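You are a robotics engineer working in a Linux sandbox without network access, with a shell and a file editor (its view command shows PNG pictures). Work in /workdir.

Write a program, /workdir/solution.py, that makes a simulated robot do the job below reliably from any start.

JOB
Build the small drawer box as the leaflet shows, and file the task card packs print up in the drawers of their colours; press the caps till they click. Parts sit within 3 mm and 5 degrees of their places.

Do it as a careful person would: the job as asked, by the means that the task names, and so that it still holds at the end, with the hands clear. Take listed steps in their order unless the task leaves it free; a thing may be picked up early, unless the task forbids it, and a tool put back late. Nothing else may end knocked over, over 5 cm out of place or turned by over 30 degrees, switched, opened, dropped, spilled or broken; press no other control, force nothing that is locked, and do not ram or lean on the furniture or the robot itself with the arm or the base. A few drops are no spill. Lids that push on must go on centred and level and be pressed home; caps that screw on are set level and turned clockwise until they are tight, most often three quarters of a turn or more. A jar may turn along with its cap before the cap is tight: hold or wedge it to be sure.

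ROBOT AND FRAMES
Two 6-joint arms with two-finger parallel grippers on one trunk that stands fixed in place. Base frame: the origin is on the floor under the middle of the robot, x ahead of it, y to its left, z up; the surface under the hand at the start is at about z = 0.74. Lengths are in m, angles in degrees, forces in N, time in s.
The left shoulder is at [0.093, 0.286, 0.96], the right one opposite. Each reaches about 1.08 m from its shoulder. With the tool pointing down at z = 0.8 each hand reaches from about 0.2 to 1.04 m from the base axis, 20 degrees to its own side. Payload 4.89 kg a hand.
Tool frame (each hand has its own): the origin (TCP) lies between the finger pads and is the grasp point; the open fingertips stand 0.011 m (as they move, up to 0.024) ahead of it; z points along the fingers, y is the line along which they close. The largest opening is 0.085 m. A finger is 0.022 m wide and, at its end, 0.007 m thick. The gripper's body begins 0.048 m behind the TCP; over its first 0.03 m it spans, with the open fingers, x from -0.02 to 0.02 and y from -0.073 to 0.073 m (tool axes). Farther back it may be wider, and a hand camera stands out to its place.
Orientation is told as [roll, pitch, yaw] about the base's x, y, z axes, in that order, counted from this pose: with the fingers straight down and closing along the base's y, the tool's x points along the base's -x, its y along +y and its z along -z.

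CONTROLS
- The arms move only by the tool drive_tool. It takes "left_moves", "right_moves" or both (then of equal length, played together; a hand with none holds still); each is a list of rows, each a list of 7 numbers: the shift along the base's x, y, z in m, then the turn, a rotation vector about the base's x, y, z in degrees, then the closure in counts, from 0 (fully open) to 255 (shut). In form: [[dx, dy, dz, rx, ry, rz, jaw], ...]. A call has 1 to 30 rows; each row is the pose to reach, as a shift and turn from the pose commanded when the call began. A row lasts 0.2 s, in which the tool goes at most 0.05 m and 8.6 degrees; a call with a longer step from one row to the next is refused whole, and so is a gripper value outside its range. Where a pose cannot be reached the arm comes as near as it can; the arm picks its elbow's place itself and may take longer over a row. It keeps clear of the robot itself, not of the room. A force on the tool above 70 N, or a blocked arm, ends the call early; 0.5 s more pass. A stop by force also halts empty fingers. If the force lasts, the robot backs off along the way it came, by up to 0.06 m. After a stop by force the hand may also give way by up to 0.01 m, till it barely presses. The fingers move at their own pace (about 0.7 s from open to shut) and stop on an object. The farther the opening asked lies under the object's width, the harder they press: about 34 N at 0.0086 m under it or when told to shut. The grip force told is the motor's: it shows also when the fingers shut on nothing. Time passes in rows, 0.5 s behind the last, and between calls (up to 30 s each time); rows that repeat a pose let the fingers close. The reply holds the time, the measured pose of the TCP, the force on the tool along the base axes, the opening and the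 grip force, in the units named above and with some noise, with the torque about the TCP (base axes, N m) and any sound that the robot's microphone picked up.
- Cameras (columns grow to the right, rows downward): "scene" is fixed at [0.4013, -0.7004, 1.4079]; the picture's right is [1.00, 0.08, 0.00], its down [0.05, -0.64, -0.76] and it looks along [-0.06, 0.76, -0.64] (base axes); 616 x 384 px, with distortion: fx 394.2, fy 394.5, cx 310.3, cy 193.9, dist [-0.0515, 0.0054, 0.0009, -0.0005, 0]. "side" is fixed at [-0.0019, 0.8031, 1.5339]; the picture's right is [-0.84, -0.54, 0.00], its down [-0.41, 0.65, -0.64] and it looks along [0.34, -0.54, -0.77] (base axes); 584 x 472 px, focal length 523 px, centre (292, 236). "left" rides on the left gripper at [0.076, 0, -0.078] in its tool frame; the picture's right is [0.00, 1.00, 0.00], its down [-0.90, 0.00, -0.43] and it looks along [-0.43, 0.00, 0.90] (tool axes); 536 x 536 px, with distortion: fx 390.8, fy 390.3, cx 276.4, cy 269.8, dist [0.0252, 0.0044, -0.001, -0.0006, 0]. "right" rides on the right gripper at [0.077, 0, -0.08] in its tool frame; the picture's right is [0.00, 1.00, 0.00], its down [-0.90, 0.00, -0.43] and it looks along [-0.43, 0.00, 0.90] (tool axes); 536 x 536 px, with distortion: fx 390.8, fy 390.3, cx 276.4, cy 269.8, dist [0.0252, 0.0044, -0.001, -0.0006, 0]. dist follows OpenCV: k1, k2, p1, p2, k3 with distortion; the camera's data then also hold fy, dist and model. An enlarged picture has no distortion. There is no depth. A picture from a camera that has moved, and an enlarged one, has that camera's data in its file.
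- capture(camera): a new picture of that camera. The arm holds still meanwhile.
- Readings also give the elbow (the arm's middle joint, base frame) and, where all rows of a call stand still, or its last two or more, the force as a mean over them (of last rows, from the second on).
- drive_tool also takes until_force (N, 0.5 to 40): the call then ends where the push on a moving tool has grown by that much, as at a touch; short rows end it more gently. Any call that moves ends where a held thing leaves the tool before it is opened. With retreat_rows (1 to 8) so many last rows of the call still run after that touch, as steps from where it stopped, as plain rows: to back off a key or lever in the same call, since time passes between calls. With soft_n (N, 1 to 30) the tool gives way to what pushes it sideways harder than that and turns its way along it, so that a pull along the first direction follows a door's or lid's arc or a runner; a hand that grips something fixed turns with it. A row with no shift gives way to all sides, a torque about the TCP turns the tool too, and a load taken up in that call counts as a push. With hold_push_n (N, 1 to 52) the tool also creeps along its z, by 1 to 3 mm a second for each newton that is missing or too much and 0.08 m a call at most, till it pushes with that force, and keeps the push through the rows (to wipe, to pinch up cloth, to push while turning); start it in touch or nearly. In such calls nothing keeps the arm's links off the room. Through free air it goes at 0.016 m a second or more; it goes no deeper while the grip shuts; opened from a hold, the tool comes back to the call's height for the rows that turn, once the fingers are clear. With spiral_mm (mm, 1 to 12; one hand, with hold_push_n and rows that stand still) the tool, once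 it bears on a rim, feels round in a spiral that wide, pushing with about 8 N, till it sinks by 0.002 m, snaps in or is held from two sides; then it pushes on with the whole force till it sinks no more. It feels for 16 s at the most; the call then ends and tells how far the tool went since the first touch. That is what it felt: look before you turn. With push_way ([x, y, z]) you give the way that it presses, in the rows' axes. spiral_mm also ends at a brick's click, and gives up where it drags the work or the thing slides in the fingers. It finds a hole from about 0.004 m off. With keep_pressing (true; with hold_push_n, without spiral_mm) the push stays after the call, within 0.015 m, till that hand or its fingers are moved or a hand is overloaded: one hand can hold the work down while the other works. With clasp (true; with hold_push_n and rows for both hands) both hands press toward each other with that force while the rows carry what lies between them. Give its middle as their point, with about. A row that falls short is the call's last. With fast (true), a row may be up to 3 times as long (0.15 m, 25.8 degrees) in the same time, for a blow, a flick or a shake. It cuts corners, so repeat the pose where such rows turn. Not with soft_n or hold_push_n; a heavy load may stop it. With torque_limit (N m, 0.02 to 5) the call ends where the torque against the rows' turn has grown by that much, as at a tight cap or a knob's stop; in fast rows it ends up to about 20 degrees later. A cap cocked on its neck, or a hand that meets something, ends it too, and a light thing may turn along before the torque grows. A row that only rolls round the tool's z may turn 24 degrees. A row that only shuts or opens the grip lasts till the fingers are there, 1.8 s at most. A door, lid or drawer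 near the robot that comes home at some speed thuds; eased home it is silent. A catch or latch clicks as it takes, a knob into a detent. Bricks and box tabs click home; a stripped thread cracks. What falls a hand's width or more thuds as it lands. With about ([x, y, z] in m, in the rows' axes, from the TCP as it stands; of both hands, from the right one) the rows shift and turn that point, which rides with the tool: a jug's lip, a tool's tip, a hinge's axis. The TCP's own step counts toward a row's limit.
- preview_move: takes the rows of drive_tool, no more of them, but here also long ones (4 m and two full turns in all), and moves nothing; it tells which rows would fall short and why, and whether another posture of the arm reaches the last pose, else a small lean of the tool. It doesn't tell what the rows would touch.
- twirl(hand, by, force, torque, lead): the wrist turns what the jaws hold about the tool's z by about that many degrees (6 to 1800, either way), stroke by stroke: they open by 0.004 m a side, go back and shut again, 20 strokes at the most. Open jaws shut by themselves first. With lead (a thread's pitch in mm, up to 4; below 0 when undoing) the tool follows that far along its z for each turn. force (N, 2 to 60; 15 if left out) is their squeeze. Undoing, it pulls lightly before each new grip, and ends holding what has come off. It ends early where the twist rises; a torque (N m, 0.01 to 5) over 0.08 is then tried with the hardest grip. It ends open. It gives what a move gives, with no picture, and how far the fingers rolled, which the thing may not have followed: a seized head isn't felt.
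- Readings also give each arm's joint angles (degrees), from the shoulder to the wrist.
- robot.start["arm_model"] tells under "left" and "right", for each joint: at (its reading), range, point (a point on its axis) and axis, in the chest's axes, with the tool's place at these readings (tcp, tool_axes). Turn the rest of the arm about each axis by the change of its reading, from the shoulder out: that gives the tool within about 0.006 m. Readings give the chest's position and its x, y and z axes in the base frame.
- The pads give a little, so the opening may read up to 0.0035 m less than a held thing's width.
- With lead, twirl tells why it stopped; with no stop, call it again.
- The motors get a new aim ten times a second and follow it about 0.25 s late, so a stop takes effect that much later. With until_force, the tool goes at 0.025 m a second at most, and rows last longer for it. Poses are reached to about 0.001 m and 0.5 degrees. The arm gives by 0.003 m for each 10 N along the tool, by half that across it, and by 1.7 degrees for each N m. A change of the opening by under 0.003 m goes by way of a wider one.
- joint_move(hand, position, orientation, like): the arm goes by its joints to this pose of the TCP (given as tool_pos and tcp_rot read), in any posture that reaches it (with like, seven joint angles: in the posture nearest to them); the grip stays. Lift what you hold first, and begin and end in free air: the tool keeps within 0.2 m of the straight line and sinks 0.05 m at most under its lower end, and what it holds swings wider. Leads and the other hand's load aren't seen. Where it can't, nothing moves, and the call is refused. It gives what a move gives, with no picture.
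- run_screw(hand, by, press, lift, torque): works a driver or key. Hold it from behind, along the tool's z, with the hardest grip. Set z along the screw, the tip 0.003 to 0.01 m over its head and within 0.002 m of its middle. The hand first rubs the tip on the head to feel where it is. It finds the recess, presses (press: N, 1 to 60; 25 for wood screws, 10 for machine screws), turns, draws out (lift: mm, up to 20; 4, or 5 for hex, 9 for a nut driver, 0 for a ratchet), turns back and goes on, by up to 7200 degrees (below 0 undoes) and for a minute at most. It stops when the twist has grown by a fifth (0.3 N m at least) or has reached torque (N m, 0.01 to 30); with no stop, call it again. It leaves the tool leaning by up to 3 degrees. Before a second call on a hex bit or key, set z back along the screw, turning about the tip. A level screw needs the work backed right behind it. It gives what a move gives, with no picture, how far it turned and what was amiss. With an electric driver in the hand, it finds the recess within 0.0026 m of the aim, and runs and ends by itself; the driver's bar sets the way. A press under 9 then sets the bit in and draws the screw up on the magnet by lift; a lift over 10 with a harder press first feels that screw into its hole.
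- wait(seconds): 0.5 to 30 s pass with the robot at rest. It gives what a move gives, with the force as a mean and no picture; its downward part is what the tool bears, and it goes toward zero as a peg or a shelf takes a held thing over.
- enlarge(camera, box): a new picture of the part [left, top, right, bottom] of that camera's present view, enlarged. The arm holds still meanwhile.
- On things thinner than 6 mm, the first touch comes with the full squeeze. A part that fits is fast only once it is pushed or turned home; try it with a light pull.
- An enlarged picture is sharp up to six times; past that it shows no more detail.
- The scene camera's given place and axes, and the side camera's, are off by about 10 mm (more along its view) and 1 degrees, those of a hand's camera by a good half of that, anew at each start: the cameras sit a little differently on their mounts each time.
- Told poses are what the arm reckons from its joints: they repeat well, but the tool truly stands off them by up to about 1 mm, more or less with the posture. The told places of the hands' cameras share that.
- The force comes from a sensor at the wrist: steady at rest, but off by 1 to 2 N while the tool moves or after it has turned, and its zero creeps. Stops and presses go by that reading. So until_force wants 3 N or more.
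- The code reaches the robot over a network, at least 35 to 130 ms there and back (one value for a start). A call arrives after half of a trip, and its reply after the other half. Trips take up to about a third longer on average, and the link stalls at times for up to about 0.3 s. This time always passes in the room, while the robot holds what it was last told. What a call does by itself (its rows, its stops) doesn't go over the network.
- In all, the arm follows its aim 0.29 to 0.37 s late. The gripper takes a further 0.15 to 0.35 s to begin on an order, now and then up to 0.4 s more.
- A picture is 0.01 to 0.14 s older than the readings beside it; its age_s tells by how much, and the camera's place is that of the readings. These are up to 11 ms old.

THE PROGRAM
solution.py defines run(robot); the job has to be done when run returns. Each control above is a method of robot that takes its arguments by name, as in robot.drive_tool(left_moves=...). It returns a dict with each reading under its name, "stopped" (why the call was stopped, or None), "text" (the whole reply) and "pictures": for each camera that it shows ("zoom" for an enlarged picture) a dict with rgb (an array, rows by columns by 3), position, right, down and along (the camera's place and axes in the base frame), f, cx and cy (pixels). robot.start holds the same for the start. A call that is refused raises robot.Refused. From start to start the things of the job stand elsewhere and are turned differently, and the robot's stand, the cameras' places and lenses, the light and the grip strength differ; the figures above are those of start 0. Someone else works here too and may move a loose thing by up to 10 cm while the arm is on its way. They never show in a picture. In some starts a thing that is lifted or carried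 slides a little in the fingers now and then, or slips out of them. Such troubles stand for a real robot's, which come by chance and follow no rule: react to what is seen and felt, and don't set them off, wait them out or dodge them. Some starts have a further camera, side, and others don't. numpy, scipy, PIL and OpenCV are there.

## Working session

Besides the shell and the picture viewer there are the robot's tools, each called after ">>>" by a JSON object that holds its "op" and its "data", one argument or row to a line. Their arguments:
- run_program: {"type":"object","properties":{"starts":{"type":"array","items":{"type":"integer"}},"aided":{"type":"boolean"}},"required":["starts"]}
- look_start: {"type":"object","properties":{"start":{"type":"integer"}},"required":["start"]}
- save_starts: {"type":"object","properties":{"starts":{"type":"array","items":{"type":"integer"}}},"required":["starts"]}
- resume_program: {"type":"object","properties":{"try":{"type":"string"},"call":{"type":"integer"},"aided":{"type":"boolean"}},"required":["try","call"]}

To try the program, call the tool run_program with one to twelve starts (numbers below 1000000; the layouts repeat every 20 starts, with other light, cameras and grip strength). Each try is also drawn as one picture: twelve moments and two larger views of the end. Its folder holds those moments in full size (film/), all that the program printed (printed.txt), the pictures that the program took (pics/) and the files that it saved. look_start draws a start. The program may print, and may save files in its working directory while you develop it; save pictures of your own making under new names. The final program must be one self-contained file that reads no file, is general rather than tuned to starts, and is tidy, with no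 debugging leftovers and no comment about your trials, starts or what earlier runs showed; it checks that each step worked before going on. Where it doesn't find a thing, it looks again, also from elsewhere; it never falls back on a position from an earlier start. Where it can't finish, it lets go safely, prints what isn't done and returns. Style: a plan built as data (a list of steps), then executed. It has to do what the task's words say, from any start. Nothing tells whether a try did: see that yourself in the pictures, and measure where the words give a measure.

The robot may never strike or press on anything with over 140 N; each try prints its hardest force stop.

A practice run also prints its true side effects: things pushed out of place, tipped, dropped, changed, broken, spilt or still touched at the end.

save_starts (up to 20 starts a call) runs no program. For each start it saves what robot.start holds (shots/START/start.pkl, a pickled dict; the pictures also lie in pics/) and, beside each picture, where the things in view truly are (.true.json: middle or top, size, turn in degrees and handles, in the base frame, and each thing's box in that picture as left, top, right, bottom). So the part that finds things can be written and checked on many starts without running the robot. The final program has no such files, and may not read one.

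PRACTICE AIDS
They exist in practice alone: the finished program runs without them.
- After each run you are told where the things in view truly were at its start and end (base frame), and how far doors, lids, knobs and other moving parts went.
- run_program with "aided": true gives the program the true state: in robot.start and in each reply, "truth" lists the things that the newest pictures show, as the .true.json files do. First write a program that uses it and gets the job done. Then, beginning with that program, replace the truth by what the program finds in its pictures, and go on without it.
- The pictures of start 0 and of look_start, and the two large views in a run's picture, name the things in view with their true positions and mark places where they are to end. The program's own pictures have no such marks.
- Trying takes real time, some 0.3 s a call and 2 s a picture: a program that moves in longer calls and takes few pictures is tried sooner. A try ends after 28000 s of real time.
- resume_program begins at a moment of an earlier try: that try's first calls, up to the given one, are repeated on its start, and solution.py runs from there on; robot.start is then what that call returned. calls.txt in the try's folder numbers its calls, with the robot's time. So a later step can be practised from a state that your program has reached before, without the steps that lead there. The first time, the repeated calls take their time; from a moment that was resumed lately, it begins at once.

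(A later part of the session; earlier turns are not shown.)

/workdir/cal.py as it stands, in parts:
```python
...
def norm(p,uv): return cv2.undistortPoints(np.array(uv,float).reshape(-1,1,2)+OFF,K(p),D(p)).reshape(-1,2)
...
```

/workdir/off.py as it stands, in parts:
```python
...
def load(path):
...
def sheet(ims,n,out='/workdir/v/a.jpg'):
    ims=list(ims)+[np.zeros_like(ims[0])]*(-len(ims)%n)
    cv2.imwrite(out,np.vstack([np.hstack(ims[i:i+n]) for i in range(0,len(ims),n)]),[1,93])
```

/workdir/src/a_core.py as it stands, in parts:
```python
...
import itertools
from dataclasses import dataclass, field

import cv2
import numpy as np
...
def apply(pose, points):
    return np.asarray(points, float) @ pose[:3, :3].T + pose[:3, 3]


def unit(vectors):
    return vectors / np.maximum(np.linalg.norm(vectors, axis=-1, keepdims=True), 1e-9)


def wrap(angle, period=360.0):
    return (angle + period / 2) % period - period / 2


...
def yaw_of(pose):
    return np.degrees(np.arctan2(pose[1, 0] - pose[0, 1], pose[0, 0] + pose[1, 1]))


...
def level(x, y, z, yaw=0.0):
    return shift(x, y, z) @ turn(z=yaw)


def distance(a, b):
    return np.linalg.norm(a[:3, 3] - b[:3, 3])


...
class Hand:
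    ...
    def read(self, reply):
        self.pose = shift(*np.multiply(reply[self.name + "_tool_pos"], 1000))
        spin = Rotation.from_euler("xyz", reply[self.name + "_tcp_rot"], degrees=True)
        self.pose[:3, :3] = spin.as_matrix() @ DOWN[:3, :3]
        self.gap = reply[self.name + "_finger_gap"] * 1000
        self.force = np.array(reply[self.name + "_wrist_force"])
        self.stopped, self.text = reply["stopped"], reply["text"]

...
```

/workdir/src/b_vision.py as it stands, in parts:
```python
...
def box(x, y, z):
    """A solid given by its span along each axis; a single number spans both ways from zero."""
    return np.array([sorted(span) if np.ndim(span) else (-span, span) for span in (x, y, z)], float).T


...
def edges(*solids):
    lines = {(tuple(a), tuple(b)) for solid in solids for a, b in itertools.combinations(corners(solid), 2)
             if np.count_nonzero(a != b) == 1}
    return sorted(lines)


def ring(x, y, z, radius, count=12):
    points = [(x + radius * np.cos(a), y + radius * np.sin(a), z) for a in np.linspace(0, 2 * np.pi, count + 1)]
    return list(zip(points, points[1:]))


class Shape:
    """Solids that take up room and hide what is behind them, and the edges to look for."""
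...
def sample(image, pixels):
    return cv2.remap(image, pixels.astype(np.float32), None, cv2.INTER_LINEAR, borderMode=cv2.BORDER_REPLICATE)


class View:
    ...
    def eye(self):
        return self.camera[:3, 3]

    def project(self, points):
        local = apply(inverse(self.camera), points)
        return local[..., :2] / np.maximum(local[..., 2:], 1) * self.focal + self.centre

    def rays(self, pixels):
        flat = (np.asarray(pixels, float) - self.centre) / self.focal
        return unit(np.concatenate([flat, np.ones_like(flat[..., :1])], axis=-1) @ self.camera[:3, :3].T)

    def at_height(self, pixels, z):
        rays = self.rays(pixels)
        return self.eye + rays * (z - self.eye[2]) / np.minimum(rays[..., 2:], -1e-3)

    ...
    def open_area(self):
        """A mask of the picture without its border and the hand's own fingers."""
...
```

```bash
cd /workdir; tail -n 8 off.py; echo ----; cat t3.py; echo ----; cat > m2.py <<'E'
exec(open('off.py').read())
H,V=load('runs/009_start4/views.pkl')
def tri(*obs):
    A=np.zeros((3,3));b=np.zeros(3)
    for i,p in obs:
        r=V[i].rays(np.array(p,float));M=np.eye(3)-np.outer(r,r);A+=M;b+=M@V[i].eye
    P=np.linalg.solve(A,b); return P,[np.linalg.norm(V[i].project(P)-p).round(1) for i,p in obs]
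pts={}
for n,o in dict(cA=[(430,146),(488,96),(48,291)],cB=[(278,517),(292,518),(419,485)],hA=[(390,153),(428,116),(91,268)],hB=[(257,468),(271,466),(404,429)],hC=[(180,9),(208,31),(202,38)],hD=[(13,350),(84,350),(530,178)],
  h1=[(274,137),(225,139),(208,155)],h2=[(303,152),(254,151),(192,186)],h3=[(227,331),(180,332),(365,268)],h4=[(194,317),(154,316),(381,235)]).items():
    pts[n],e=tri(*enumerate(o)); print(n,pts[n],e)
c=(pts['hA']+pts['hB']+pts['hC']+pts['hD'])/4; x=unit(pts['hB']-pts['hA']+pts['hD']-pts['hC']); y=unit(pts['hC']-pts['hA']+pts['hD']-pts['hB']); z=np.cross(x,y); z*=np.sign(z[2]); print(z)
for n in pts: print(n,np.array([x,y,z])@(pts[n]-c))
print(tri((3,(336,232)),(4,(192,206)),(5,(274,213))),tri((3,(317,235)),(4,(213,209)),(5,(280,217))),tri((3,(252,245)),(5,(289,220))))
print([t for t in V[0].truth if 'top' in t['name']]); print(V[3].truth)
ims=[(255*(v.rgb/255)**.7).astype('u1')[:,:,::-1] for v in V]; sheet(ims,3)
E
python3 m2.py
```

```text
    im=cv2.resize(im,None,fx=scale,fy=scale,interpolation=cv2.INTER_CUBIC)
    for sh,T in items:
        for p in edge_samples(sh,T,view,(),True)[1]:
            cv2.circle(im,tuple(int(round(x*16)) for x in (p-o+.5)*scale-.5),12,(0,0,255),-1,16,4)
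    return im
def sheet(ims,n,out='/workdir/v/a.jpg'):
    ims=list(ims)+[np.zeros_like(ims[0])]*(-len(ims)%n)
    cv2.imwrite(out,np.vstack([np.hstack(ims[i:i+n]) for i in range(0,len(ims),n)]),[1,93])
----
exec(open('off.py').read())
st={}
def white(vs):
    px=np.vstack([v.tone[v.open_area()>0][::7] for v in vs]); mx=px.max(1); px=px[(mx>np.percentile(mx,35))&(mx<250)]
    ch=np.log(px[:,[0,2]]+1)-np.log(px[:,1:2]+1); c=np.zeros(2)
    for r in (0.2,0.12,0.08,0.05,0.05): k=np.linalg.norm(ch-c,axis=1)<r; c=np.median(ch[k],0)
    return np.median(px[k],0)
for s in range(10):
    H,V=load(f'runs/008_start{s}/views.pkl'); PP=[]
    for n,h in H.items():
        vs=[v for v in V if v.hand is h]; t=time.time(); P=calibrate(h,vs); h.white=white(vs); PP.append(P)
        print(s,n,len(P),vec(inverse(CAMERA_MOUNT)@h.mount),round(time.time()-t,1),h.white.round())
        for v in vs:
            v.d['mount']=h.mount; v.d['white']=h.white
            hsv=cv2.cvtColor((v.tone/h.white).astype('f'),cv2.COLOR_RGB2HSV); m=v.open_area()
            for t in V[0].truth:
                T=level(*np.array(t['centre'])*1000,t['yaw']); nm=t['name']; c=nm.split()[0]
                L=[(c+' face',(0,-31,9)),(c+' band',(0,0,9))] if 'pack' in nm else [(c+' floor',(25,9,-10)),(c+' wall',(50,9,5))] if 'card' in nm else [('navy',(0,0,-68)),('strip',(0,-52,-68))] if 'frame' in nm else [('wood',(60,-20,-64)),('table',(-85,0,-70))] if 'back' in nm else []
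                for k,p in L:
                    u=v.project(apply(T,p)).round().astype(int)
                    if (u>5).all() and (u<530).all() and m[u[1],u[0]]: st.setdefault(k,[]).append(hsv[u[1],u[0]])
    V[0].d['spots']=np.vstack(PP); pickle.dump([v.d for v in V],open(f'runs/008_start{s}/views.pkl','wb'))
for k,a in sorted(st.items()): print(k,len(a),*np.percentile(a,[5,50,95],axis=0).T)
----
cA [ 525.48 -226.8   832.67] [np.float64(125.2), np.float64(233.1), np.float64(201.1)]
cB [ 524.57 -181.69  766.05] [np.float64(162.1), np.float64(148.0), np.float64(295.7)]
hA [ 535.28 -225.82  819.42] [np.float64(102.6), np.float64(185.9), np.float64(172.8)]
hB [ 535.55 -186.1   749.8 ] [np.float64(121.5), np.float64(125.0), np.float64(236.9)]
hC [ 599.92 -240.85  814.93] [np.float64(117.8), np.float64(161.0), np.float64(170.6)]
hD [ 619.27 -206.52  740.55] [np.float64(131.6), np.float64(111.9), np.float64(238.6)]
h1 [ 577.63 -226.27  801.13] [np.float64(51.5), np.float64(83.6), np.float64(97.0)]
h2 [ 568.34 -224.35  802.  ] [np.float64(52.8), np.float64(86.1), np.float64(98.8)]
h3 [ 572.56 -203.34  755.4 ] [np.float64(53.3), np.float64(72.3), np.float64(116.4)]
h4 [ 583.73 -205.84  754.  ] [np.float64(56.2), np.float64(70.0), np.float64(116.5)]
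[0.25 0.84 0.47]
cA [-56.55 -47.4    2.44]
cB [ 22.63 -52.74   9.15]
hA [-43.23 -36.95  -0.52]
hB [ 36.3  -39.64   0.52]
hC [-38.32  29.56   0.52]
hD [45.26 47.02 -0.52]
h1 [-22.2    5.82   0.92]
h2 [-23.21  -3.7    0.67]
h3 [27.98 -0.3  -2.35]
h4 [29.42 11.23 -2.37]
(array([528.14, 315.08, 761.23]), [np.float64(1.8), np.float64(2.0), np.float64(1.4)]) (array([528.15, 315.02, 757.97]), [np.float64(1.9), np.float64(2.4), np.float64(1.4)]) (array([528.93, 314.41, 747.35]), [np.float64(7.5), np.float64(7.6)])
[]
[{'name': 'drawer box frame', 'centre': [0.461, 0.18, 0.818], 'size': [0.14, 0.12, 0.156], 'yaw': -90.0, 'tilt': 0, 'foot_top_z': [0.74, 0.896]}, {'name': 'side panel', 'centre': [0.485, 0.026, 0.81], 'size': [0.012, 0.086, 0.129], 'yaw': -90.0, 'tilt': 0, 'foot_top_z': [0.746, 0.875]}, {'name': 'side panel', 'centre': [0.485, -0.054, 0.81], 'size': [0.012, 0.086, 0.129], 'yaw': -90.0, 'tilt': 0, 'foot_top_z': [0.746, 0.875]}, {'name': 'back panel', 'centre': [0.485, -0.012, 0.81], 'size': [0.004, 0.116, 0.129], 'yaw': -90.0, 'tilt': 2, 'foot_top_z': [0.746, 0.875]}, {'name': 'green card drawer', 'centre': [0.567, 0.484, 0.758], 'size': [0.105, 0.105, 0.028], 'yaw': -71.0, 'tilt': 4, 'foot_top_z': [0.74, 0.777]}, {'name': 'green task card pack', 'centre': [0.252, -0.161, 0.755], 'size': [0.04, 0.07, 0.018], 'yaw': 26.0, 'tilt': 0, 'foot_top_z': [0.746, 0.764]}, {'name': 'green task card pack', 'centre': [0.451, -0.221, 0.755], 'size': [0.04, 0.07, 0.018], 'yaw': 167.0, 'tilt': 0, 'foot_top_z': [0.746, 0.764]}, {'name': 'yellow card drawer', 'centre': [0.32, 0.516, 0.76], 'size': [0.105, 0.105, 0.028], 'yaw': -69.0, 'tilt': 0, 'foot_top_z': [0.746, 0.774]}, {'name': 'yellow task card pack', 'centre': [0.228, 0.013, 0.755], 'size': [0.04, 0.07, 0.018], 'yaw': -126.0,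 'tilt': 0, 'foot_top_z': [0.746, 0.764]}, {'name': 'yellow task card pack', 'centre': [0.371, -0.256, 0.754], 'size': [0.04, 0.07, 0.018], 'yaw': 15.0, 'tilt': 8, 'foot_top_z': [0.74, 0.768]}, {'name': 'pink card drawer', 'centre': [0.278, 0.236, 0.757], 'size': [0.105, 0.105, 0.028], 'yaw': -46.0, 'tilt': 3, 'foot_top_z': [0.739, 0.775]}, {'name': 'pink task card pack', 'centre': [0.259, -0.277, 0.752], 'size': [0.04, 0.07, 0.018], 'yaw': -122.0, 'tilt': 6, 'foot_top_z': [0.74, 0.765]}, {'name': 'pink task card pack', 'centre': [0.37, 0.019, 0.755], 'size': [0.04, 0.07, 0.018], 'yaw': -88.0, 'tilt': 0, 'foot_top_z': [0.746, 0.764]}, {'name': 'blue card drawer', 'centre': [0.291, 0.38, 0.76], 'size': [0.105, 0.105, 0.028], 'yaw': -90.0, 'tilt': 0, 'foot_top_z': [0.746, 0.774]}, {'name': 'blue task card pack', 'centre': [0.419, -0.12, 0.755], 'size': [0.04, 0.07, 0.018], 'yaw': 108.0, 'tilt': 0, 'foot_top_z': [0.746, 0.764]}, {'name': 'blue task card pack', 'centre': [0.272, 0.104, 0.749], 'size': [0.04, 0.07, 0.018], 'yaw': 137.0, 'tilt': 0, 'foot_top_z': [0.74, 0.758]}]
```

View /workdir/v/a.jpg

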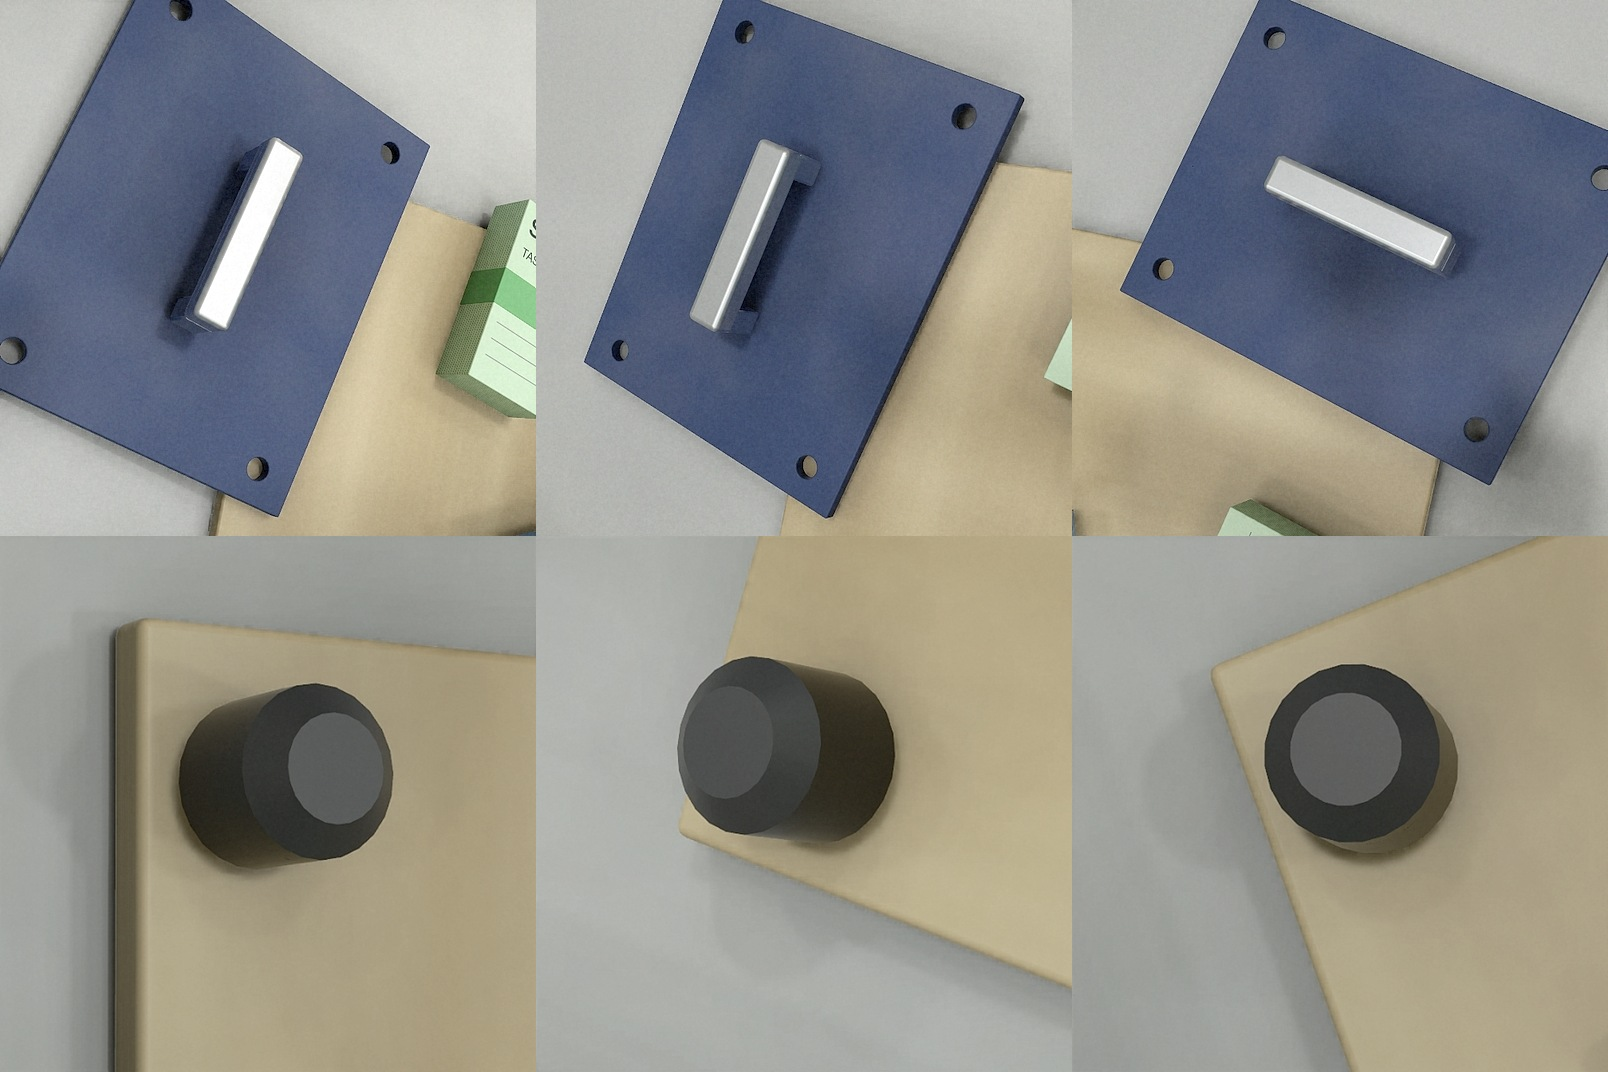

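```bash
cd /workdir; cat > m2.py <<'E'
exec(open('off.py').read())
H,V=load('runs/009_start4/views.pkl')
def tri(*obs):
    A=np.zeros((3,3));b=np.zeros(3)
    for i,p in obs:
        r=V[i].rays(np.array(p,float));M=np.eye(3)-np.outer(r,r);A+=M;b+=M@V[i].eye
    P=np.linalg.solve(A,b); return P,[float(np.linalg.norm(V[i].project(P)-p).round(1)) for i,p in obs]
pts={}
for n,o in dict(cA=[(430,146),(488,96),(419,485)],cB=[(278,517),(292,518),(48,291)],hA=[(390,153),(428,116),(404,429)],hB=[(257,468),(271,466),(91,268)],hC=[(180,9),(208,31),(530,178)],hD=[(13,350),(84,350),(202,38)],
  h1=[(274,137),(225,139),(381,235)],h2=[(303,152),(254,151),(365,268)],h3=[(227,331),(180,332),(192,186)],h4=[(194,317),(154,316),(208,155)]).items():
    pts[n],e=tri(*enumerate(o)); print(n,pts[n],e)
c=(pts['hA']+pts['hB']+pts['hC']+pts['hD'])/4; x=unit(pts['hB']-pts['hA']+pts['hD']-pts['hC']); y=unit(pts['hC']-pts['hA']+pts['hD']-pts['hB']); z=np.cross(x,y); z*=np.sign(z[2]); print(z,c)
for n in pts: print(n,np.array([x,y,z])@(pts[n]-c))
E
python3 m2.py; python3 - <<'E'
import json,glob
for f in sorted(glob.glob('/workdir/shots/*/pics/*.true.json')):
    d=json.load(open(f))
    for t in (d if isinstance(d,list) else d.get('things',[])):
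        if 'top' in t['name'] or 'cap' in t['name']: print(f[15:40],t)
E
```

```text
cA [ 503.33 -269.48  752.65] [0.9, 1.3, 1.7]
cB [ 537.4  -133.6   751.06] [0.8, 0.1, 0.7]
hA [ 519.42 -261.67  752.79] [0.3, 0.3, 0.1]
hB [ 548.06 -147.7   750.81] [0.3, 0.3, 0.4]
hC [ 601.84 -282.23  747.41] [1.2, 1.8, 1.3]
hD [ 630.25 -168.33  745.51] [0.8, 0.2, 0.5]
h1 [ 574.43 -244.95  771.3 ] [1.1, 1.0, 1.6]
h2 [ 564.08 -242.84  771.94] [1.4, 1.8, 0.5]
h3 [ 578.18 -184.97  771.17] [1.6, 1.0, 2.3]
h4 [ 588.71 -187.4   769.96] [3.4, 1.2, 2.1]
[0.06 0.   1.  ] [ 574.89 -214.98  749.13]
cA [-70.3  -56.31  -1.17]
cB [ 69.79 -56.14  -0.45]
hA [-58.81 -42.63   0.02]
hB [ 58.71 -42.38  -0.02]
hC [-58.65  42.49  -0.02]
hD [58.75 42.53  0.02]
h1 [-29.55   5.42  22.07]
h2 [-30.02  -5.16  22.05]
h3 [29.54 -5.47 22.23]
h4 [29.76  5.39 21.7 ]
```

```bash
cd /workdir; cat > m3.py <<'E'
exec(open('off.py').read())
H,V=load(f'runs/008_start{sys.argv[1]}/views.pkl')
sheet([cv2.resize(v.rgb.astype('u1')[:,:,::-1],(400,400),interpolation=cv2.INTER_AREA) for v in V],4)
print(V[0].d['pose'])
E
python3 m3.py 2; python3 - <<'E'
import json,glob
for s in range(20):
    T={}
    for f in sorted(glob.glob(f'/workdir/shots/{s}/pics/*.true.json')):
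        d=json.load(open(f))
        for t in (d if isinstance(d,list) else d.get('things',[])): T[t['name'],tuple(t['centre'])]=t
    fr=[t for t in T.values() if 'frame' in t['name']][0]; bp=[t for t in T.values() if 'back' in t['name']][0]
    print(s,'frame',fr['centre'][:2],fr['yaw'],fr['tilt'],'rel rack',round((fr['centre'][0]-bp['centre'][0])*1000),round((fr['centre'][1]-bp['centre'][1])*1000),'rack',bp['centre'][:2])
E
```

```text
[[  -0.91   -0.     -0.42  376.  ]
 [  -0.      1.     -0.    569.3 ]
 [   0.42   -0.     -0.91 1095.4 ]
 [   0.      0.      0.      1.  ]]
0 frame [0.466, 0.11] -79.0 0 rel rack -19 172 rack [0.485, -0.062]
1 frame [0.417, -0.002] -32.0 0 rel rack -68 210 rack [0.485, -0.212]
2 frame [0.472, 0.088] -77.0 0 rel rack -13 200 rack [0.485, -0.112]
3 frame [0.508, 0.185] -108.0 0 rel rack -77 197 rack [0.585, -0.012]
4 frame [0.461, 0.18] -90.0 0 rel rack -24 192 rack [0.485, -0.012]
5 frame [0.438, 0.086] -53.0 0 rel rack -92 195 rack [0.53, -0.109]
6 frame [0.484, 0.114] 106.0 0 rel rack -51 176 rack [0.535, -0.062]
7 frame [0.418, 0.149] -91.0 0 rel rack -67 211 rack [0.485, -0.062]
8 frame [0.631, 0.156] 84.0 0 rel rack -4 168 rack [0.635, -0.012]
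9 frame [0.575, 0.025] 3.0 0 rel rack -10 187 rack [0.585, -0.162]
10 frame [0.52, 0.072] -81.0 0 rel rack -65 184 rack [0.585, -0.112]
11 frame [0.474, 0.054] -90.0 0 rel rack -11 216 rack [0.485, -0.162]
12 frame [0.471, 0.067] -176.0 0 rel rack -14 229 rack [0.485, -0.162]
13 frame [0.528, 0.155] -96.0 0 rel rack -7 217 rack [0.535, -0.062]
14 frame [0.508, -0.006] -77.0 0 rel rack -25 187 rack [0.533, -0.193]
15 frame [0.463, 0.024] -177.0 0 rel rack -72 186 rack [0.535, -0.162]
16 frame [0.512, 0.069] 81.0 0 rel rack -23 181 rack [0.535, -0.112]
17 frame [0.514, 0.05] -87.0 0 rel rack -21 162 rack [0.535, -0.112]
18 frame [0.583, 0.2] -81.0 0 rel rack -52 212 rack [0.635, -0.012]
19 frame [0.549, -0.034] -97.0 0 rel rack 14 178 rack [0.535, -0.212]
```

View /workdir/v/a.jpg

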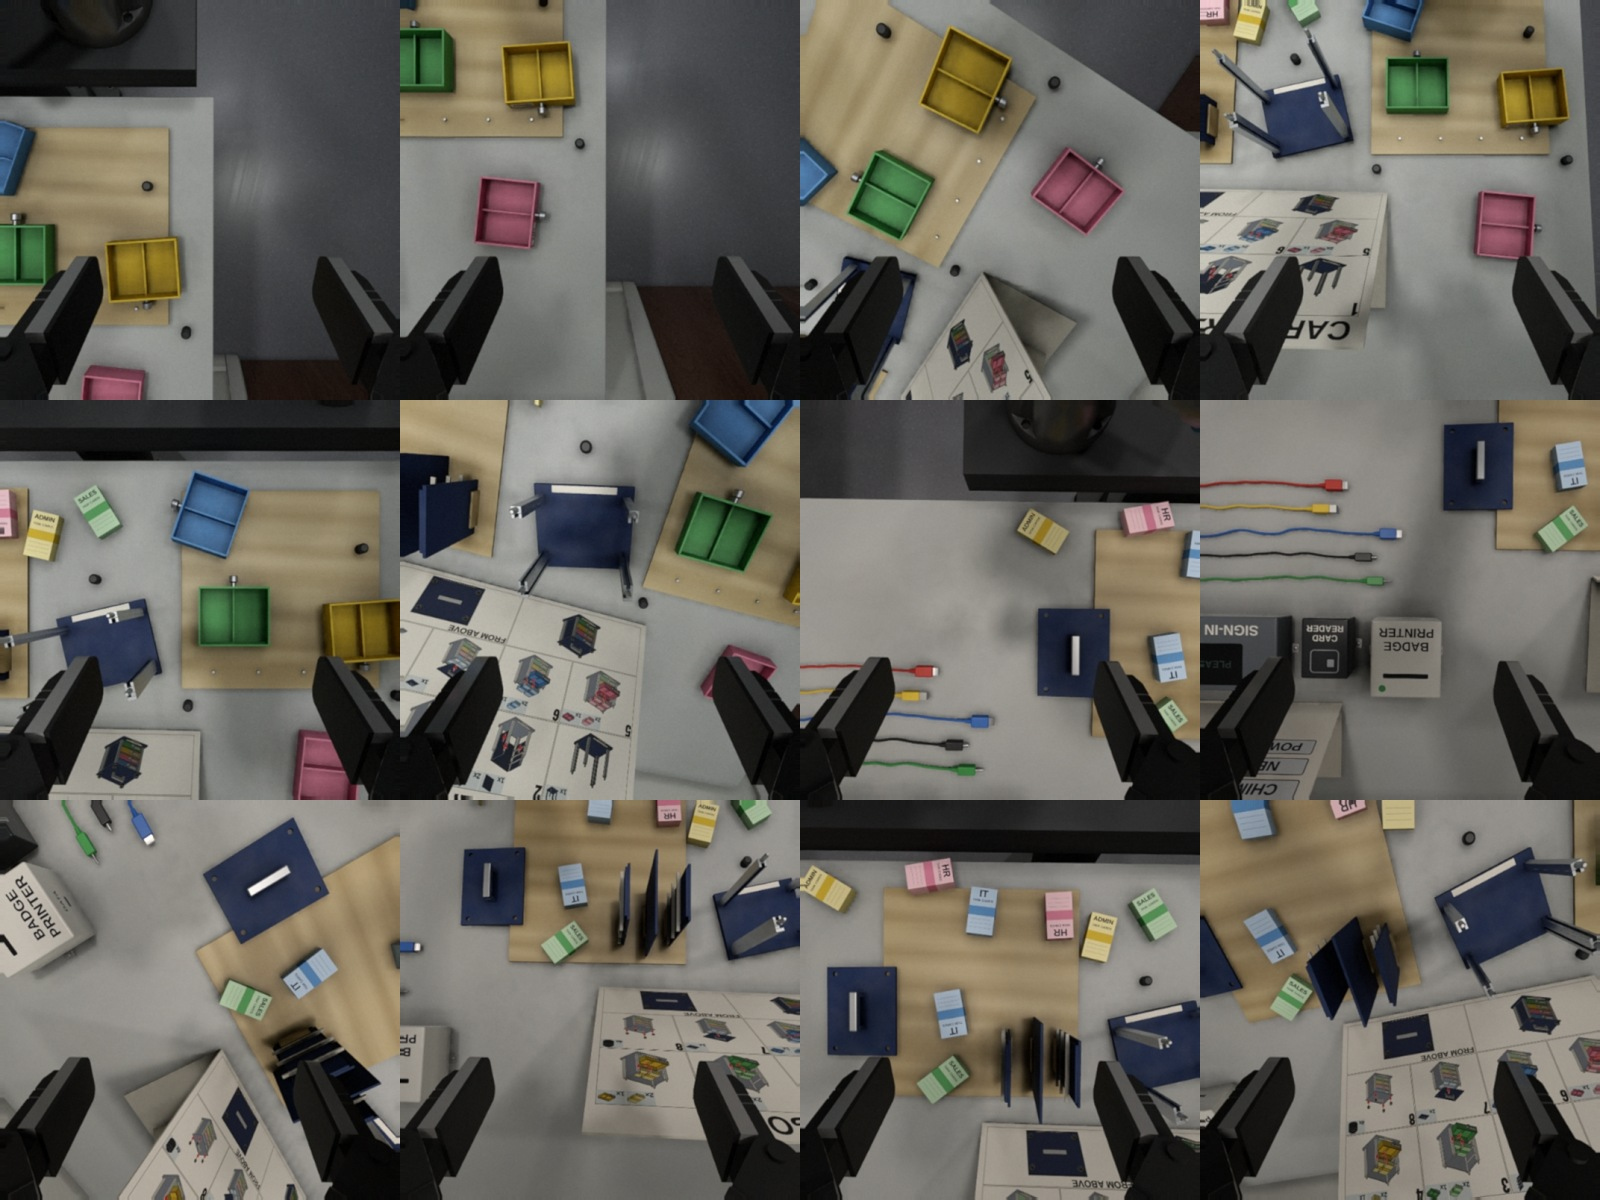

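```bash
cd /workdir; cat > src/c_parts.py <<'E'


# ---------------------------------------------------------------- parts
# Each part has its origin under its middle; x runs across the box and y to its back.

TABLE = 740.0
COLOURS = ("green", "yellow", "pink", "blue")
SIDES = (1, -1)


def patch(x, y, z, step=6.0):
    """Points that fill a level rectangle."""
    low, high = box(x, y, 0)
    spans = [np.linspace(a, b, int(np.ceil((b - a) / step)) + 1) for a, b in zip(low[:2], high[:2])]
    return np.array(list(itertools.product(*spans, [z])))


def loop(points, z):
    return [((*a, z), (*b, z)) for a, b in zip(points, points[1:] + points[:1])]


def border(x, y, z):
    return edges(box(x, y, (z, z)))


def dots(lines, spacing=10.0):
    return Shape([], lines, spacing).points


def mirrored(items, axis=0):
    return [*items, *(np.multiply(item, 1 - 2 * np.eye(3)[axis]) for item in items)]


@dataclass(eq=False)
class Kind:
    """A kind of part.

    pattern lists (tint, whether it is there, points); twins are the yaws that it can't tell apart.
    """
    name: str
    shape: Shape
    pattern: list
    twins: tuple = (0,)
    grips: list = field(default_factory=list)

    def __post_init__(self):
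        self.bounds = np.array([self.shape.solids[:, 0].min(axis=0), self.shape.solids[:, 1].max(axis=0)])
        self.middle = self.bounds.mean(axis=0)
        self.radius = np.linalg.norm(self.bounds[1] - self.middle)


POST_TOP, PIN_TOP = 141.5, 156.0
PINS = [(58.8 * x, 42.5 * y) for y in SIDES for x in SIDES]
FRONT_POST = [(53.8, -46), (64.2, -46), (64.2, -34), (61.2, -34), (61.2, -39), (56.6, -39), (56.6, -34), (53.8, -34)]
BACK_POST = [(53.8, 34), (56.6, 34), (56.6, 39), (61.2, 39), (61.2, 34), (64.2, 34), (64.2, 54), (53.8, 54),
             (53.8, 50), (58.9, 50), (58.9, 45.5), (53.8, 45.5)]
POSTS = mirrored([box((53.8, 64.2), span, (10, POST_TOP)) for span in ((-46, -34), (34, 54))])
FRAME = Kind("frame", Shape(
    [box(70, 60, (0, 10)), *POSTS, *(box((x - 2.5, x + 2.5), (y - 2.5, y + 2.5), (POST_TOP, PIN_TOP)) for x, y in PINS)],
    [*edges(box(70, 60, (0, 10))), *border(45, (-57, -48), 10.2), *(line for line in edges(*POSTS) if line[0][2] != line[1][2]),
     *mirrored(loop(FRONT_POST, POST_TOP) + loop(BACK_POST, POST_TOP)) * 3,
     *(line for x, y in PINS for line in ring(x, y, PIN_TOP, 1.6))]),
    [("navy", True, patch(64, (-42, 54), 10, 12)), ("white", True, patch(40, (-53, -52), 10)),
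     ("navy", False, dots(border(77, 67, 7), 15))])

RUNNERS = [box((-10.25, -5.25), 43, (z - 3, z)) for z in (33, 66, 99)]
SIDE_SOLIDS = [box(1.75, 38.3, (0, 129)), box((-5.25, -1.75), 33.25, (0, 129)), *RUNNERS]
SIDE = Kind("side panel", Shape(SIDE_SOLIDS, edges(*SIDE_SOLIDS)),
            [*(("navy", True, patch((-2, -2), 31, z)) for z in (125, 112)),
             ("navy", False, np.vstack([patch((-2, -2), (44, 50), 125), patch((-2, -2), (-44, -50), 125)])),
             ("navy", False, np.vstack([patch((x, x), 30, 133) for x in (-11, 7)]))], (0, 180))

BACK = Kind("back panel", Shape([box(57.75, 1.75, (0, 129))], edges(box(57.75, 1.75, (0, 129)))),
            [*(("navy", True, patch(53, 0, z)) for z in (125, 112)),
             ("navy", False, np.vstack(mirrored([patch((63, 69), 0, 125)]))),
             ("navy", False, np.vstack([patch(50, (y, y), 133) for y in (-8, 8)]))])

RIM = 28.0
WALLS = [*mirrored([box((50, 52.5), 43.75, (0, RIM))]), box(52.5, (41.25, 43.75), (0, RIM)), box(52.5, (-43.75, -40.75), (0, RIM))]
KNOB = box(7, (-61.75, -51.75), (7, 21))
DRAWER = Kind("drawer", Shape(
    [*WALLS, box(52.5, 43.75, (0, 3)), box(1.25, 43.75, (0, 17)), box(5, (-61.75, -43.75), (9, 19))],
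    [*edges(box(52.5, 43.75, (0, RIM))), *border(50, (-40.75, 41.25), RIM), *mirrored([((1.25, -40, 17), (1.25, 40, 17))])]),
    [("strong", True, dots(border(46, 37, 22) + border(20, 15, 22))), ("strong", False, dots(border(60, 51, 16)))], (0, 180))

PACK = Kind("pack", Shape([box(20, 35, (0, 18))], edges(box(20, 35, (0, 18))) + mirrored([((-20, 8, 18), (20, 8, 18))], 1), 2),
            [("strong", True, patch(16, 4, 18)), *(("pale", True, part) for part in mirrored([patch(16, (12, 31), 18)], 1)),
             ("strong", False, dots(border(27, 14, 18), 6))])

HANDLE = box(30, 5.5, (18, 26))
PLATE = Kind("top plate", Shape(
    [box(70, 56.25, (0, 4)), HANDLE, *mirrored([box((22, 30), 5.5, (4, 18))])],
    [*edges(box(70, 56.25, (0, 4))), *border(29.7, 5.3, 26.1), *(line for x, y in PINS for line in ring(x, y, 4, 3.7))]),
    [("navy", True, np.vstack(mirrored([patch(64, (18, 50), 4, 12)], 1))), ("metal", True, patch(25, 2, 26)),
     ("navy", False, dots(border(76, 62, 4), 15))])

CAP = Kind("cap", Shape([box(5.6, 5.6, (0, 12)), box(7.4, 3, (0, 12)), box(3, 7.4, (0, 12)), box(3.5, 3.5, (0, 15))],
                        ring(0, 0, 0, 8, 24) + ring(0, 0, 12, 8, 24) + ring(0, 0, 15, 5, 24)),
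           [("black", True, patch(4, 4, 9, 4)), ("black", False, dots(ring(0, 0, 9, 14, 16)))])
E
cat > src/d_find.py <<'E'


# ---------------------------------------------------------------- finding parts

CHART_CORNER, CHART_SIZE, CELL = np.array([120.0, -760.0]), (420, 760), 2.0
HUES = {"green": (120, 40, 0.27), "yellow": (47, 14, 0.53), "pink": (341, 25, 0.28), "blue": (210, 13, 0.36)}


def table_colour(views):
    """The colour that the grey table has in these views."""
    pixels = np.vstack([view.tone[view.open_area() > 0][::7] for view in views])
    light = pixels.max(axis=1)
    pixels = pixels[(light > np.percentile(light, 35)) & (light < 250)]
    casts, cast = np.log(pixels[:, ::2] + 1) - np.log(pixels[:, 1:2] + 1), np.zeros(2)
    for radius in (0.2, 0.12, 0.08, 0.05, 0.05):
        near = np.linalg.norm(casts - cast, axis=1) < radius
        cast = np.median(casts[near], axis=0)
    return np.median(pixels[near], axis=0)


def tinted(view, tint, colour=None):
    """A mask of the pixels that have this tint."""
    hue, strength, light = view.shades
    navy = (np.abs(hue - 230) < 14) & (strength > 0.24) & (light < 0.95)
    if tint in ("strong", "pale"):
        middle, width, least = HUES[colour]
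        if tint == "strong":
            return (np.abs(wrap(hue - middle)) < width) & (strength > least) & (light > 0.3) & ~(navy & (hue > 219))
        return (np.abs(wrap(hue - middle)) < width + 15) & (strength > 0.04) & (strength < least) & (light > 0.7)
    return {"navy": lambda: navy,
            "white": lambda: (strength < 0.2) & (light > 0.8),
            "metal": lambda: (strength < 0.22) & (light > 0.35),
            "black": lambda: (light < 0.55) & (light * strength < 0.11) & ~navy,
            "wood": lambda: (np.abs(hue - 38) < 9) & (strength > 0.2) & (strength < 0.5) & (light > 0.5)}[tint]()


def chart(views, tint, colour, z):
    """A map of the level z: the share of the views that show this tint there."""
    cells = np.float32([[0, 0], [40, 0], [0, 40], [40, 40]])
    total = np.zeros((*CHART_SIZE[::-1], 2), np.float32)
    for view in views:
        near = cells + np.float32((view.at_height(view.size / 2, z)[:2] - CHART_CORNER) / CELL)
        pixels = view.project(np.c_[CHART_CORNER + near * CELL, np.full(4, z)])
        layers = np.dstack([view.steepness * tinted(view, tint, colour), view.steepness])
        total += cv2.warpPerspective(layers, cv2.getPerspectiveTransform(np.float32(pixels), near), CHART_SIZE)
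    return cv2.GaussianBlur(total[..., 0] / (total[..., 1] + 0.01), (0, 0), 0.6)


def search(kind, colour, views, floor=TABLE + 3):
    """Where this kind's pattern shows on the table: (likeness, pose), the best first."""
    charts = {key: chart(views, key[0], colour, floor + key[1]) for key in {(tint, points[0, 2]) for tint, _, points in kind.pattern}}

    def likeness(places):
        shares = {True: [], False: []}
        for tint, there, points in kind.pattern:
            spots = (points[:, 0] + 1j * points[:, 1]) * np.exp(1j * np.radians(places[:, 2:]))
            cells = (np.dstack([spots.real, spots.imag]) + places[:, None, :2] - CHART_CORNER) / CELL
            shares[there].append(sample(charts[tint, points[0, 2]], cells).mean(axis=1))
        return (np.min(shares[True], axis=0) + np.mean(shares[True], axis=0)) / 2 - np.mean(shares[False], axis=0)

    chance = np.random.default_rng(0)
    tint, _, points = kind.pattern[0]
    seeds = np.argwhere(charts[tint, points[0, 2]] > 0.4)[:, ::-1] * CELL + CHART_CORNER
    if not len(seeds):
        return []
    places = np.c_[chance.choice(seeds, 30000), chance.uniform(-180, 180, 30000)]
    places = places[np.argsort(-likeness(places))]
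    found = []
    while len(places) and len(found) < 10:
        place = places[0]
        for size in (4, 3, 2, 1, 0.5):
            tries = np.vstack([place, place + size * chance.normal(size=(200, 3))])
            scores = likeness(tries)
            place = tries[scores.argmax()]
        places = places[1:][np.linalg.norm(places[1:, :2] - place[:2], axis=1) > 15]
        found.append((scores.max(), level(*place[:2], floor, place[2])))
    found.sort(key=lambda entry: -entry[0])
    return [entry for k, entry in enumerate(found) if all(distance(entry[1], pose) > 15 for _, pose in found[:k])]
E
python3 - <<'E'
import re
p='/workdir/src/b_vision.py'; s=open(p).read()
s=s.replace('''    def project(self, points):''','''    @cached_property
    def shades(self):
        """Hue, strength of colour and lightness, measured against the table."""
        return cv2.split(cv2.cvtColor(np.float32(self.tone / self.hand.white), cv2.COLOR_RGB2HSV))

    @cached_property
    def steepness(self):
        """A weight for each pixel that is high where it looks straight down past the fingers."""
        rays = self.rays(np.dstack(np.meshgrid(*map(np.arange, self.size))))
        return np.float32(np.clip(-rays[..., 2], 0, 1) ** 8 * self.open_area())

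    def project(self, points):''',1)
open(p,'w').write(s)
p='/workdir/src/a_core.py'; s=open(p).read()
s=s.replace("from dataclasses import dataclass, field\n","from dataclasses import dataclass, field\nfrom functools import cached_property\n")
open(p,'w').write(s)
E
cat > t5.py <<'E'
exec(open('off.py').read())
for s in map(int,sys.argv[1:]):
    H,V=load(f'runs/008_start{s}/views.pkl'); t0=time.time(); print('==',s)
    for kind,col,n in [(FRAME,None,1),(SIDE,None,2),(BACK,None,1),(PLATE,None,1),(CAP,None,4)]+[(k,c,n) for k,n in ((DRAWER,1),(PACK,2)) for c in COLOURS]:
        r=search(kind,col,V); tr=[t for t in V[0].truth if t['name'].endswith(kind.name) and (not col or col in t['name'])]
        o=[]
        for sc,T in r[:n+1]:
            c=apply(T,kind.middle)
            if tr:
                t=min(tr,key=lambda t:np.linalg.norm(np.array(t['centre'])*1000-c)); o.append(f"{sc:.2f}({np.linalg.norm((np.array(t['centre'])*1000-c)[:2]):.0f},{wrap(yaw_of(T)-t['yaw'],180):.0f})")
            else: o.append(f"{sc:.2f}[{c[0]:.0f},{c[1]:.0f}]")
        print((col or '')[:1]+kind.name[:5],*o,end='; ')
    print(round(time.time()-t0))
E
python3 t5.py 0 1 2 3 4 5 6 7 8 9
```

```text
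== 0
frame 0.89(2,-2) 0.78(14,2); side  0.82(1,1) 0.75(4,0) 0.68(584,11); back  0.70(3,90) 0.58(43,90); top p 0.94[522,-206]; cap 0.94[374,594] 0.79[513,227] 0.77[358,125] 0.77[787,-685] 0.68[227,636]; gdrawe 0.73(23,3); ydrawe 0.98(15,-0); pdrawe 0.85(2,0); bdrawe 0.88(21,-3); gpack 0.97(1,-1) 0.93(0,1); ypack 0.93(1,1) 0.91(3,0); ppack 0.94(1,-1) 0.91(1,-0); bpack 0.97(1,-2) 0.95(2,-1); 7
== 1
frame 0.90(1,0) 0.78(428,-38); side  0.79(5,-3) 0.64(4,-0) 0.62(41,-7); back  0.74(2,-90) 0.61(40,-90); top p 0.98[571,-403] 0.35[653,-102]; cap 0.92[571,339] 0.83[618,296] 0.80[517,391] 0.75[500,188] 0.69[778,-540]; gdrawe 0.86(18,0) 0.60(27,-90); ydrawe 0.88(19,1); pdrawe 0.89(3,-1); bdrawe 0.96(1,2); gpack 0.95(2,-0) 0.94(1,2); ypack 0.93(2,-3) 0.85(4,-1); ppack 0.94(1,1) 0.90(1,-2); bpack 0.96(2,-0) 0.94(2,0); 6
== 2
frame 0.89(2,0) 0.76(17,1); side  0.87(5,0) 0.77(2,0) 0.59(42,-1); back  0.77(2,90) 0.65(43,90); top p 0.99[421,-384] 0.35[348,-386]; cap 0.92[551,538] 0.90[322,478] 0.76[565,211] 0.76[369,65] 0.73[572,-561]; gdrawe 0.80(5,-2); ydrawe 0.91(18,-1); pdrawe 0.95(18,-0); bdrawe 0.93(1,-1); gpack 0.95(0,0) 0.87(3,1); ypack 0.96(1,0) 0.91(2,-1); ppack 0.96(2,-0) 0.93(2,1); bpack 0.96(1,-0) 0.96(2,1); 6
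== 3
frame 0.89(2,1) 0.71(14,4); side  0.64(138,-83) 0.59(1,0) 0.58(138,76); back  0.65(2,90) 0.57(504,-3); top p 0.94[609,-145] 0.37[766,24]; cap 0.97[421,480] 0.96[605,431] 0.95[648,649] 0.90[628,468] 0.79[941,687]; gdrawe 0.91(17,2); ydrawe 0.94(19,0) 0.60(12,-89); pdrawe 0.95(2,1); bdrawe 0.83(16,-1); gpack 0.94(0,0) 0.93(1,0); ypack 0.95(2,0) 0.92(2,1); ppack 0.96(1,0) 0.92(3,0); bpack 0.96(1,-1) 0.94(1,2); 7
== 4
frame 0.89(1,-0) 0.74(18,-0); side  0.78(2,-1) 0.72(552,12) 0.65(1,0); back  0.75(3,90) 0.54(39,88); top p 0.99[576,-215]; cap 0.97[211,569] 0.96[562,636] 0.95[529,315] 0.94[417,516] 0.71[572,-462]; gdrawe 0.80(19,1) 0.61(24,89); ydrawe 0.92(18,-2); pdrawe 0.93(20,2); bdrawe 0.87(19,0); gpack 0.94(1,-2) 0.90(1,-1); ypack 0.94(2,1) 0.89(3,-0); ppack 0.91(2,-2) 0.89(0,-0); bpack 0.96(1,2) 0.89(2,-1); 7
== 5
frame 0.90(1,1) 0.87(452,-57); side  0.84(6,3) 0.73(1,0) 0.61(42,6); back  0.74(2,90) 0.68(40,90); top p 0.99[609,-325]; cap 0.94[622,384] 0.91[605,331] 0.89[556,289] 0.86[531,520] 0.78[733,-643]; gdrawe 0.85(3,-0); ydrawe 0.89(1,-2); pdrawe 0.91(16,-0); bdrawe 0.92(15,-0); gpack 0.95(2,-0) 0.92(2,0); ypack 0.94(1,0) 0.93(2,0); ppack 0.94(1,-3) 0.92(0,-2); bpack 0.95(2,5) 0.95(2,-0); 7
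== 6
frame 0.85(432,34) 0.85(1,1); side  0.83(1,-1) 0.66(5,-5) 0.58(42,-6); back  0.70(1,-89) 0.62(44,90); top p 0.98[580,-301]; cap 0.98[559,551] 0.95[411,254] 0.79[603,287] 0.77[592,46] 0.70[842,313]; gdrawe 0.80(21,-1); ydrawe 0.97(2,-2); pdrawe 0.88(16,0); bdrawe 0.82(1,1); gpack 0.92(1,0) 0.92(1,0); ypack 0.96(1,-1) 0.92(1,-2); ppack 0.92(2,2) 0.90(1,2); bpack 0.96(2,1) 0.96(0,1); 7
== 7
frame 0.91(2,1) 0.72(434,-79); side  0.87(3,1) 0.74(1,-0) 0.57(41,4); back  0.71(0,90) 0.62(43,90); top p 0.99[531,-255]; cap 0.96[422,453] 0.95[373,316] 0.95[439,272] 0.71[327,69] 0.70[572,-510]; gdrawe 0.91(16,-0); ydrawe 0.98(16,1); pdrawe 0.91(15,2); bdrawe 0.84(23,-3); gpack 0.95(1,-0) 0.94(0,0); ypack 0.95(3,2) 0.94(2,-1); ppack 0.94(2,1) 0.91(1,2); bpack 0.96(1,-0) 0.93(2,-0); 7
== 8
frame 0.85(1,-0) 0.76(16,-0); side  0.70(520,-81) 0.65(648,84) 0.62(172,-89); back  0.60(3,86) 0.56(159,-88); top p 0.98[678,-213]; cap 0.96[723,485] 0.95[698,429] 0.84[493,275] 0.72[721,-460] 0.70[914,253]; gdrawe 0.85(20,-0); ydrawe 0.94(18,-0); pdrawe 0.96(18,-0); bdrawe 0.84(4,0) 0.60(23,89); gpack 0.94(0,1) 0.93(1,1); ypack 0.93(1,-2) 0.91(1,1); ppack 0.93(1,3) 0.92(1,2); bpack 0.96(1,-2) 0.94(1,1); 7
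== 9
frame 0.85(1,-1) 0.65(16,1); side  0.87(1,-1) 0.78(2,2) 0.69(403,90); back  0.68(3,-89) 0.68(465,-3); top p 0.97[588,-312] 0.36[734,-0]; cap 0.95[469,459] 0.94[710,440] 0.91[356,470] 0.84[456,29] 0.78[672,-610]; gdrawe 0.88(16,1); ydrawe 0.88(17,-0); pdrawe 0.92(18,0); bdrawe 0.91(1,-1); gpack 0.96(1,-0) 0.94(1,-1); ypack 0.96(1,1) 0.94(3,-1); ppack 0.97(1,-2) 0.94(1,-1); bpack 0.96(1,0) 0.93(3,0); 7
```

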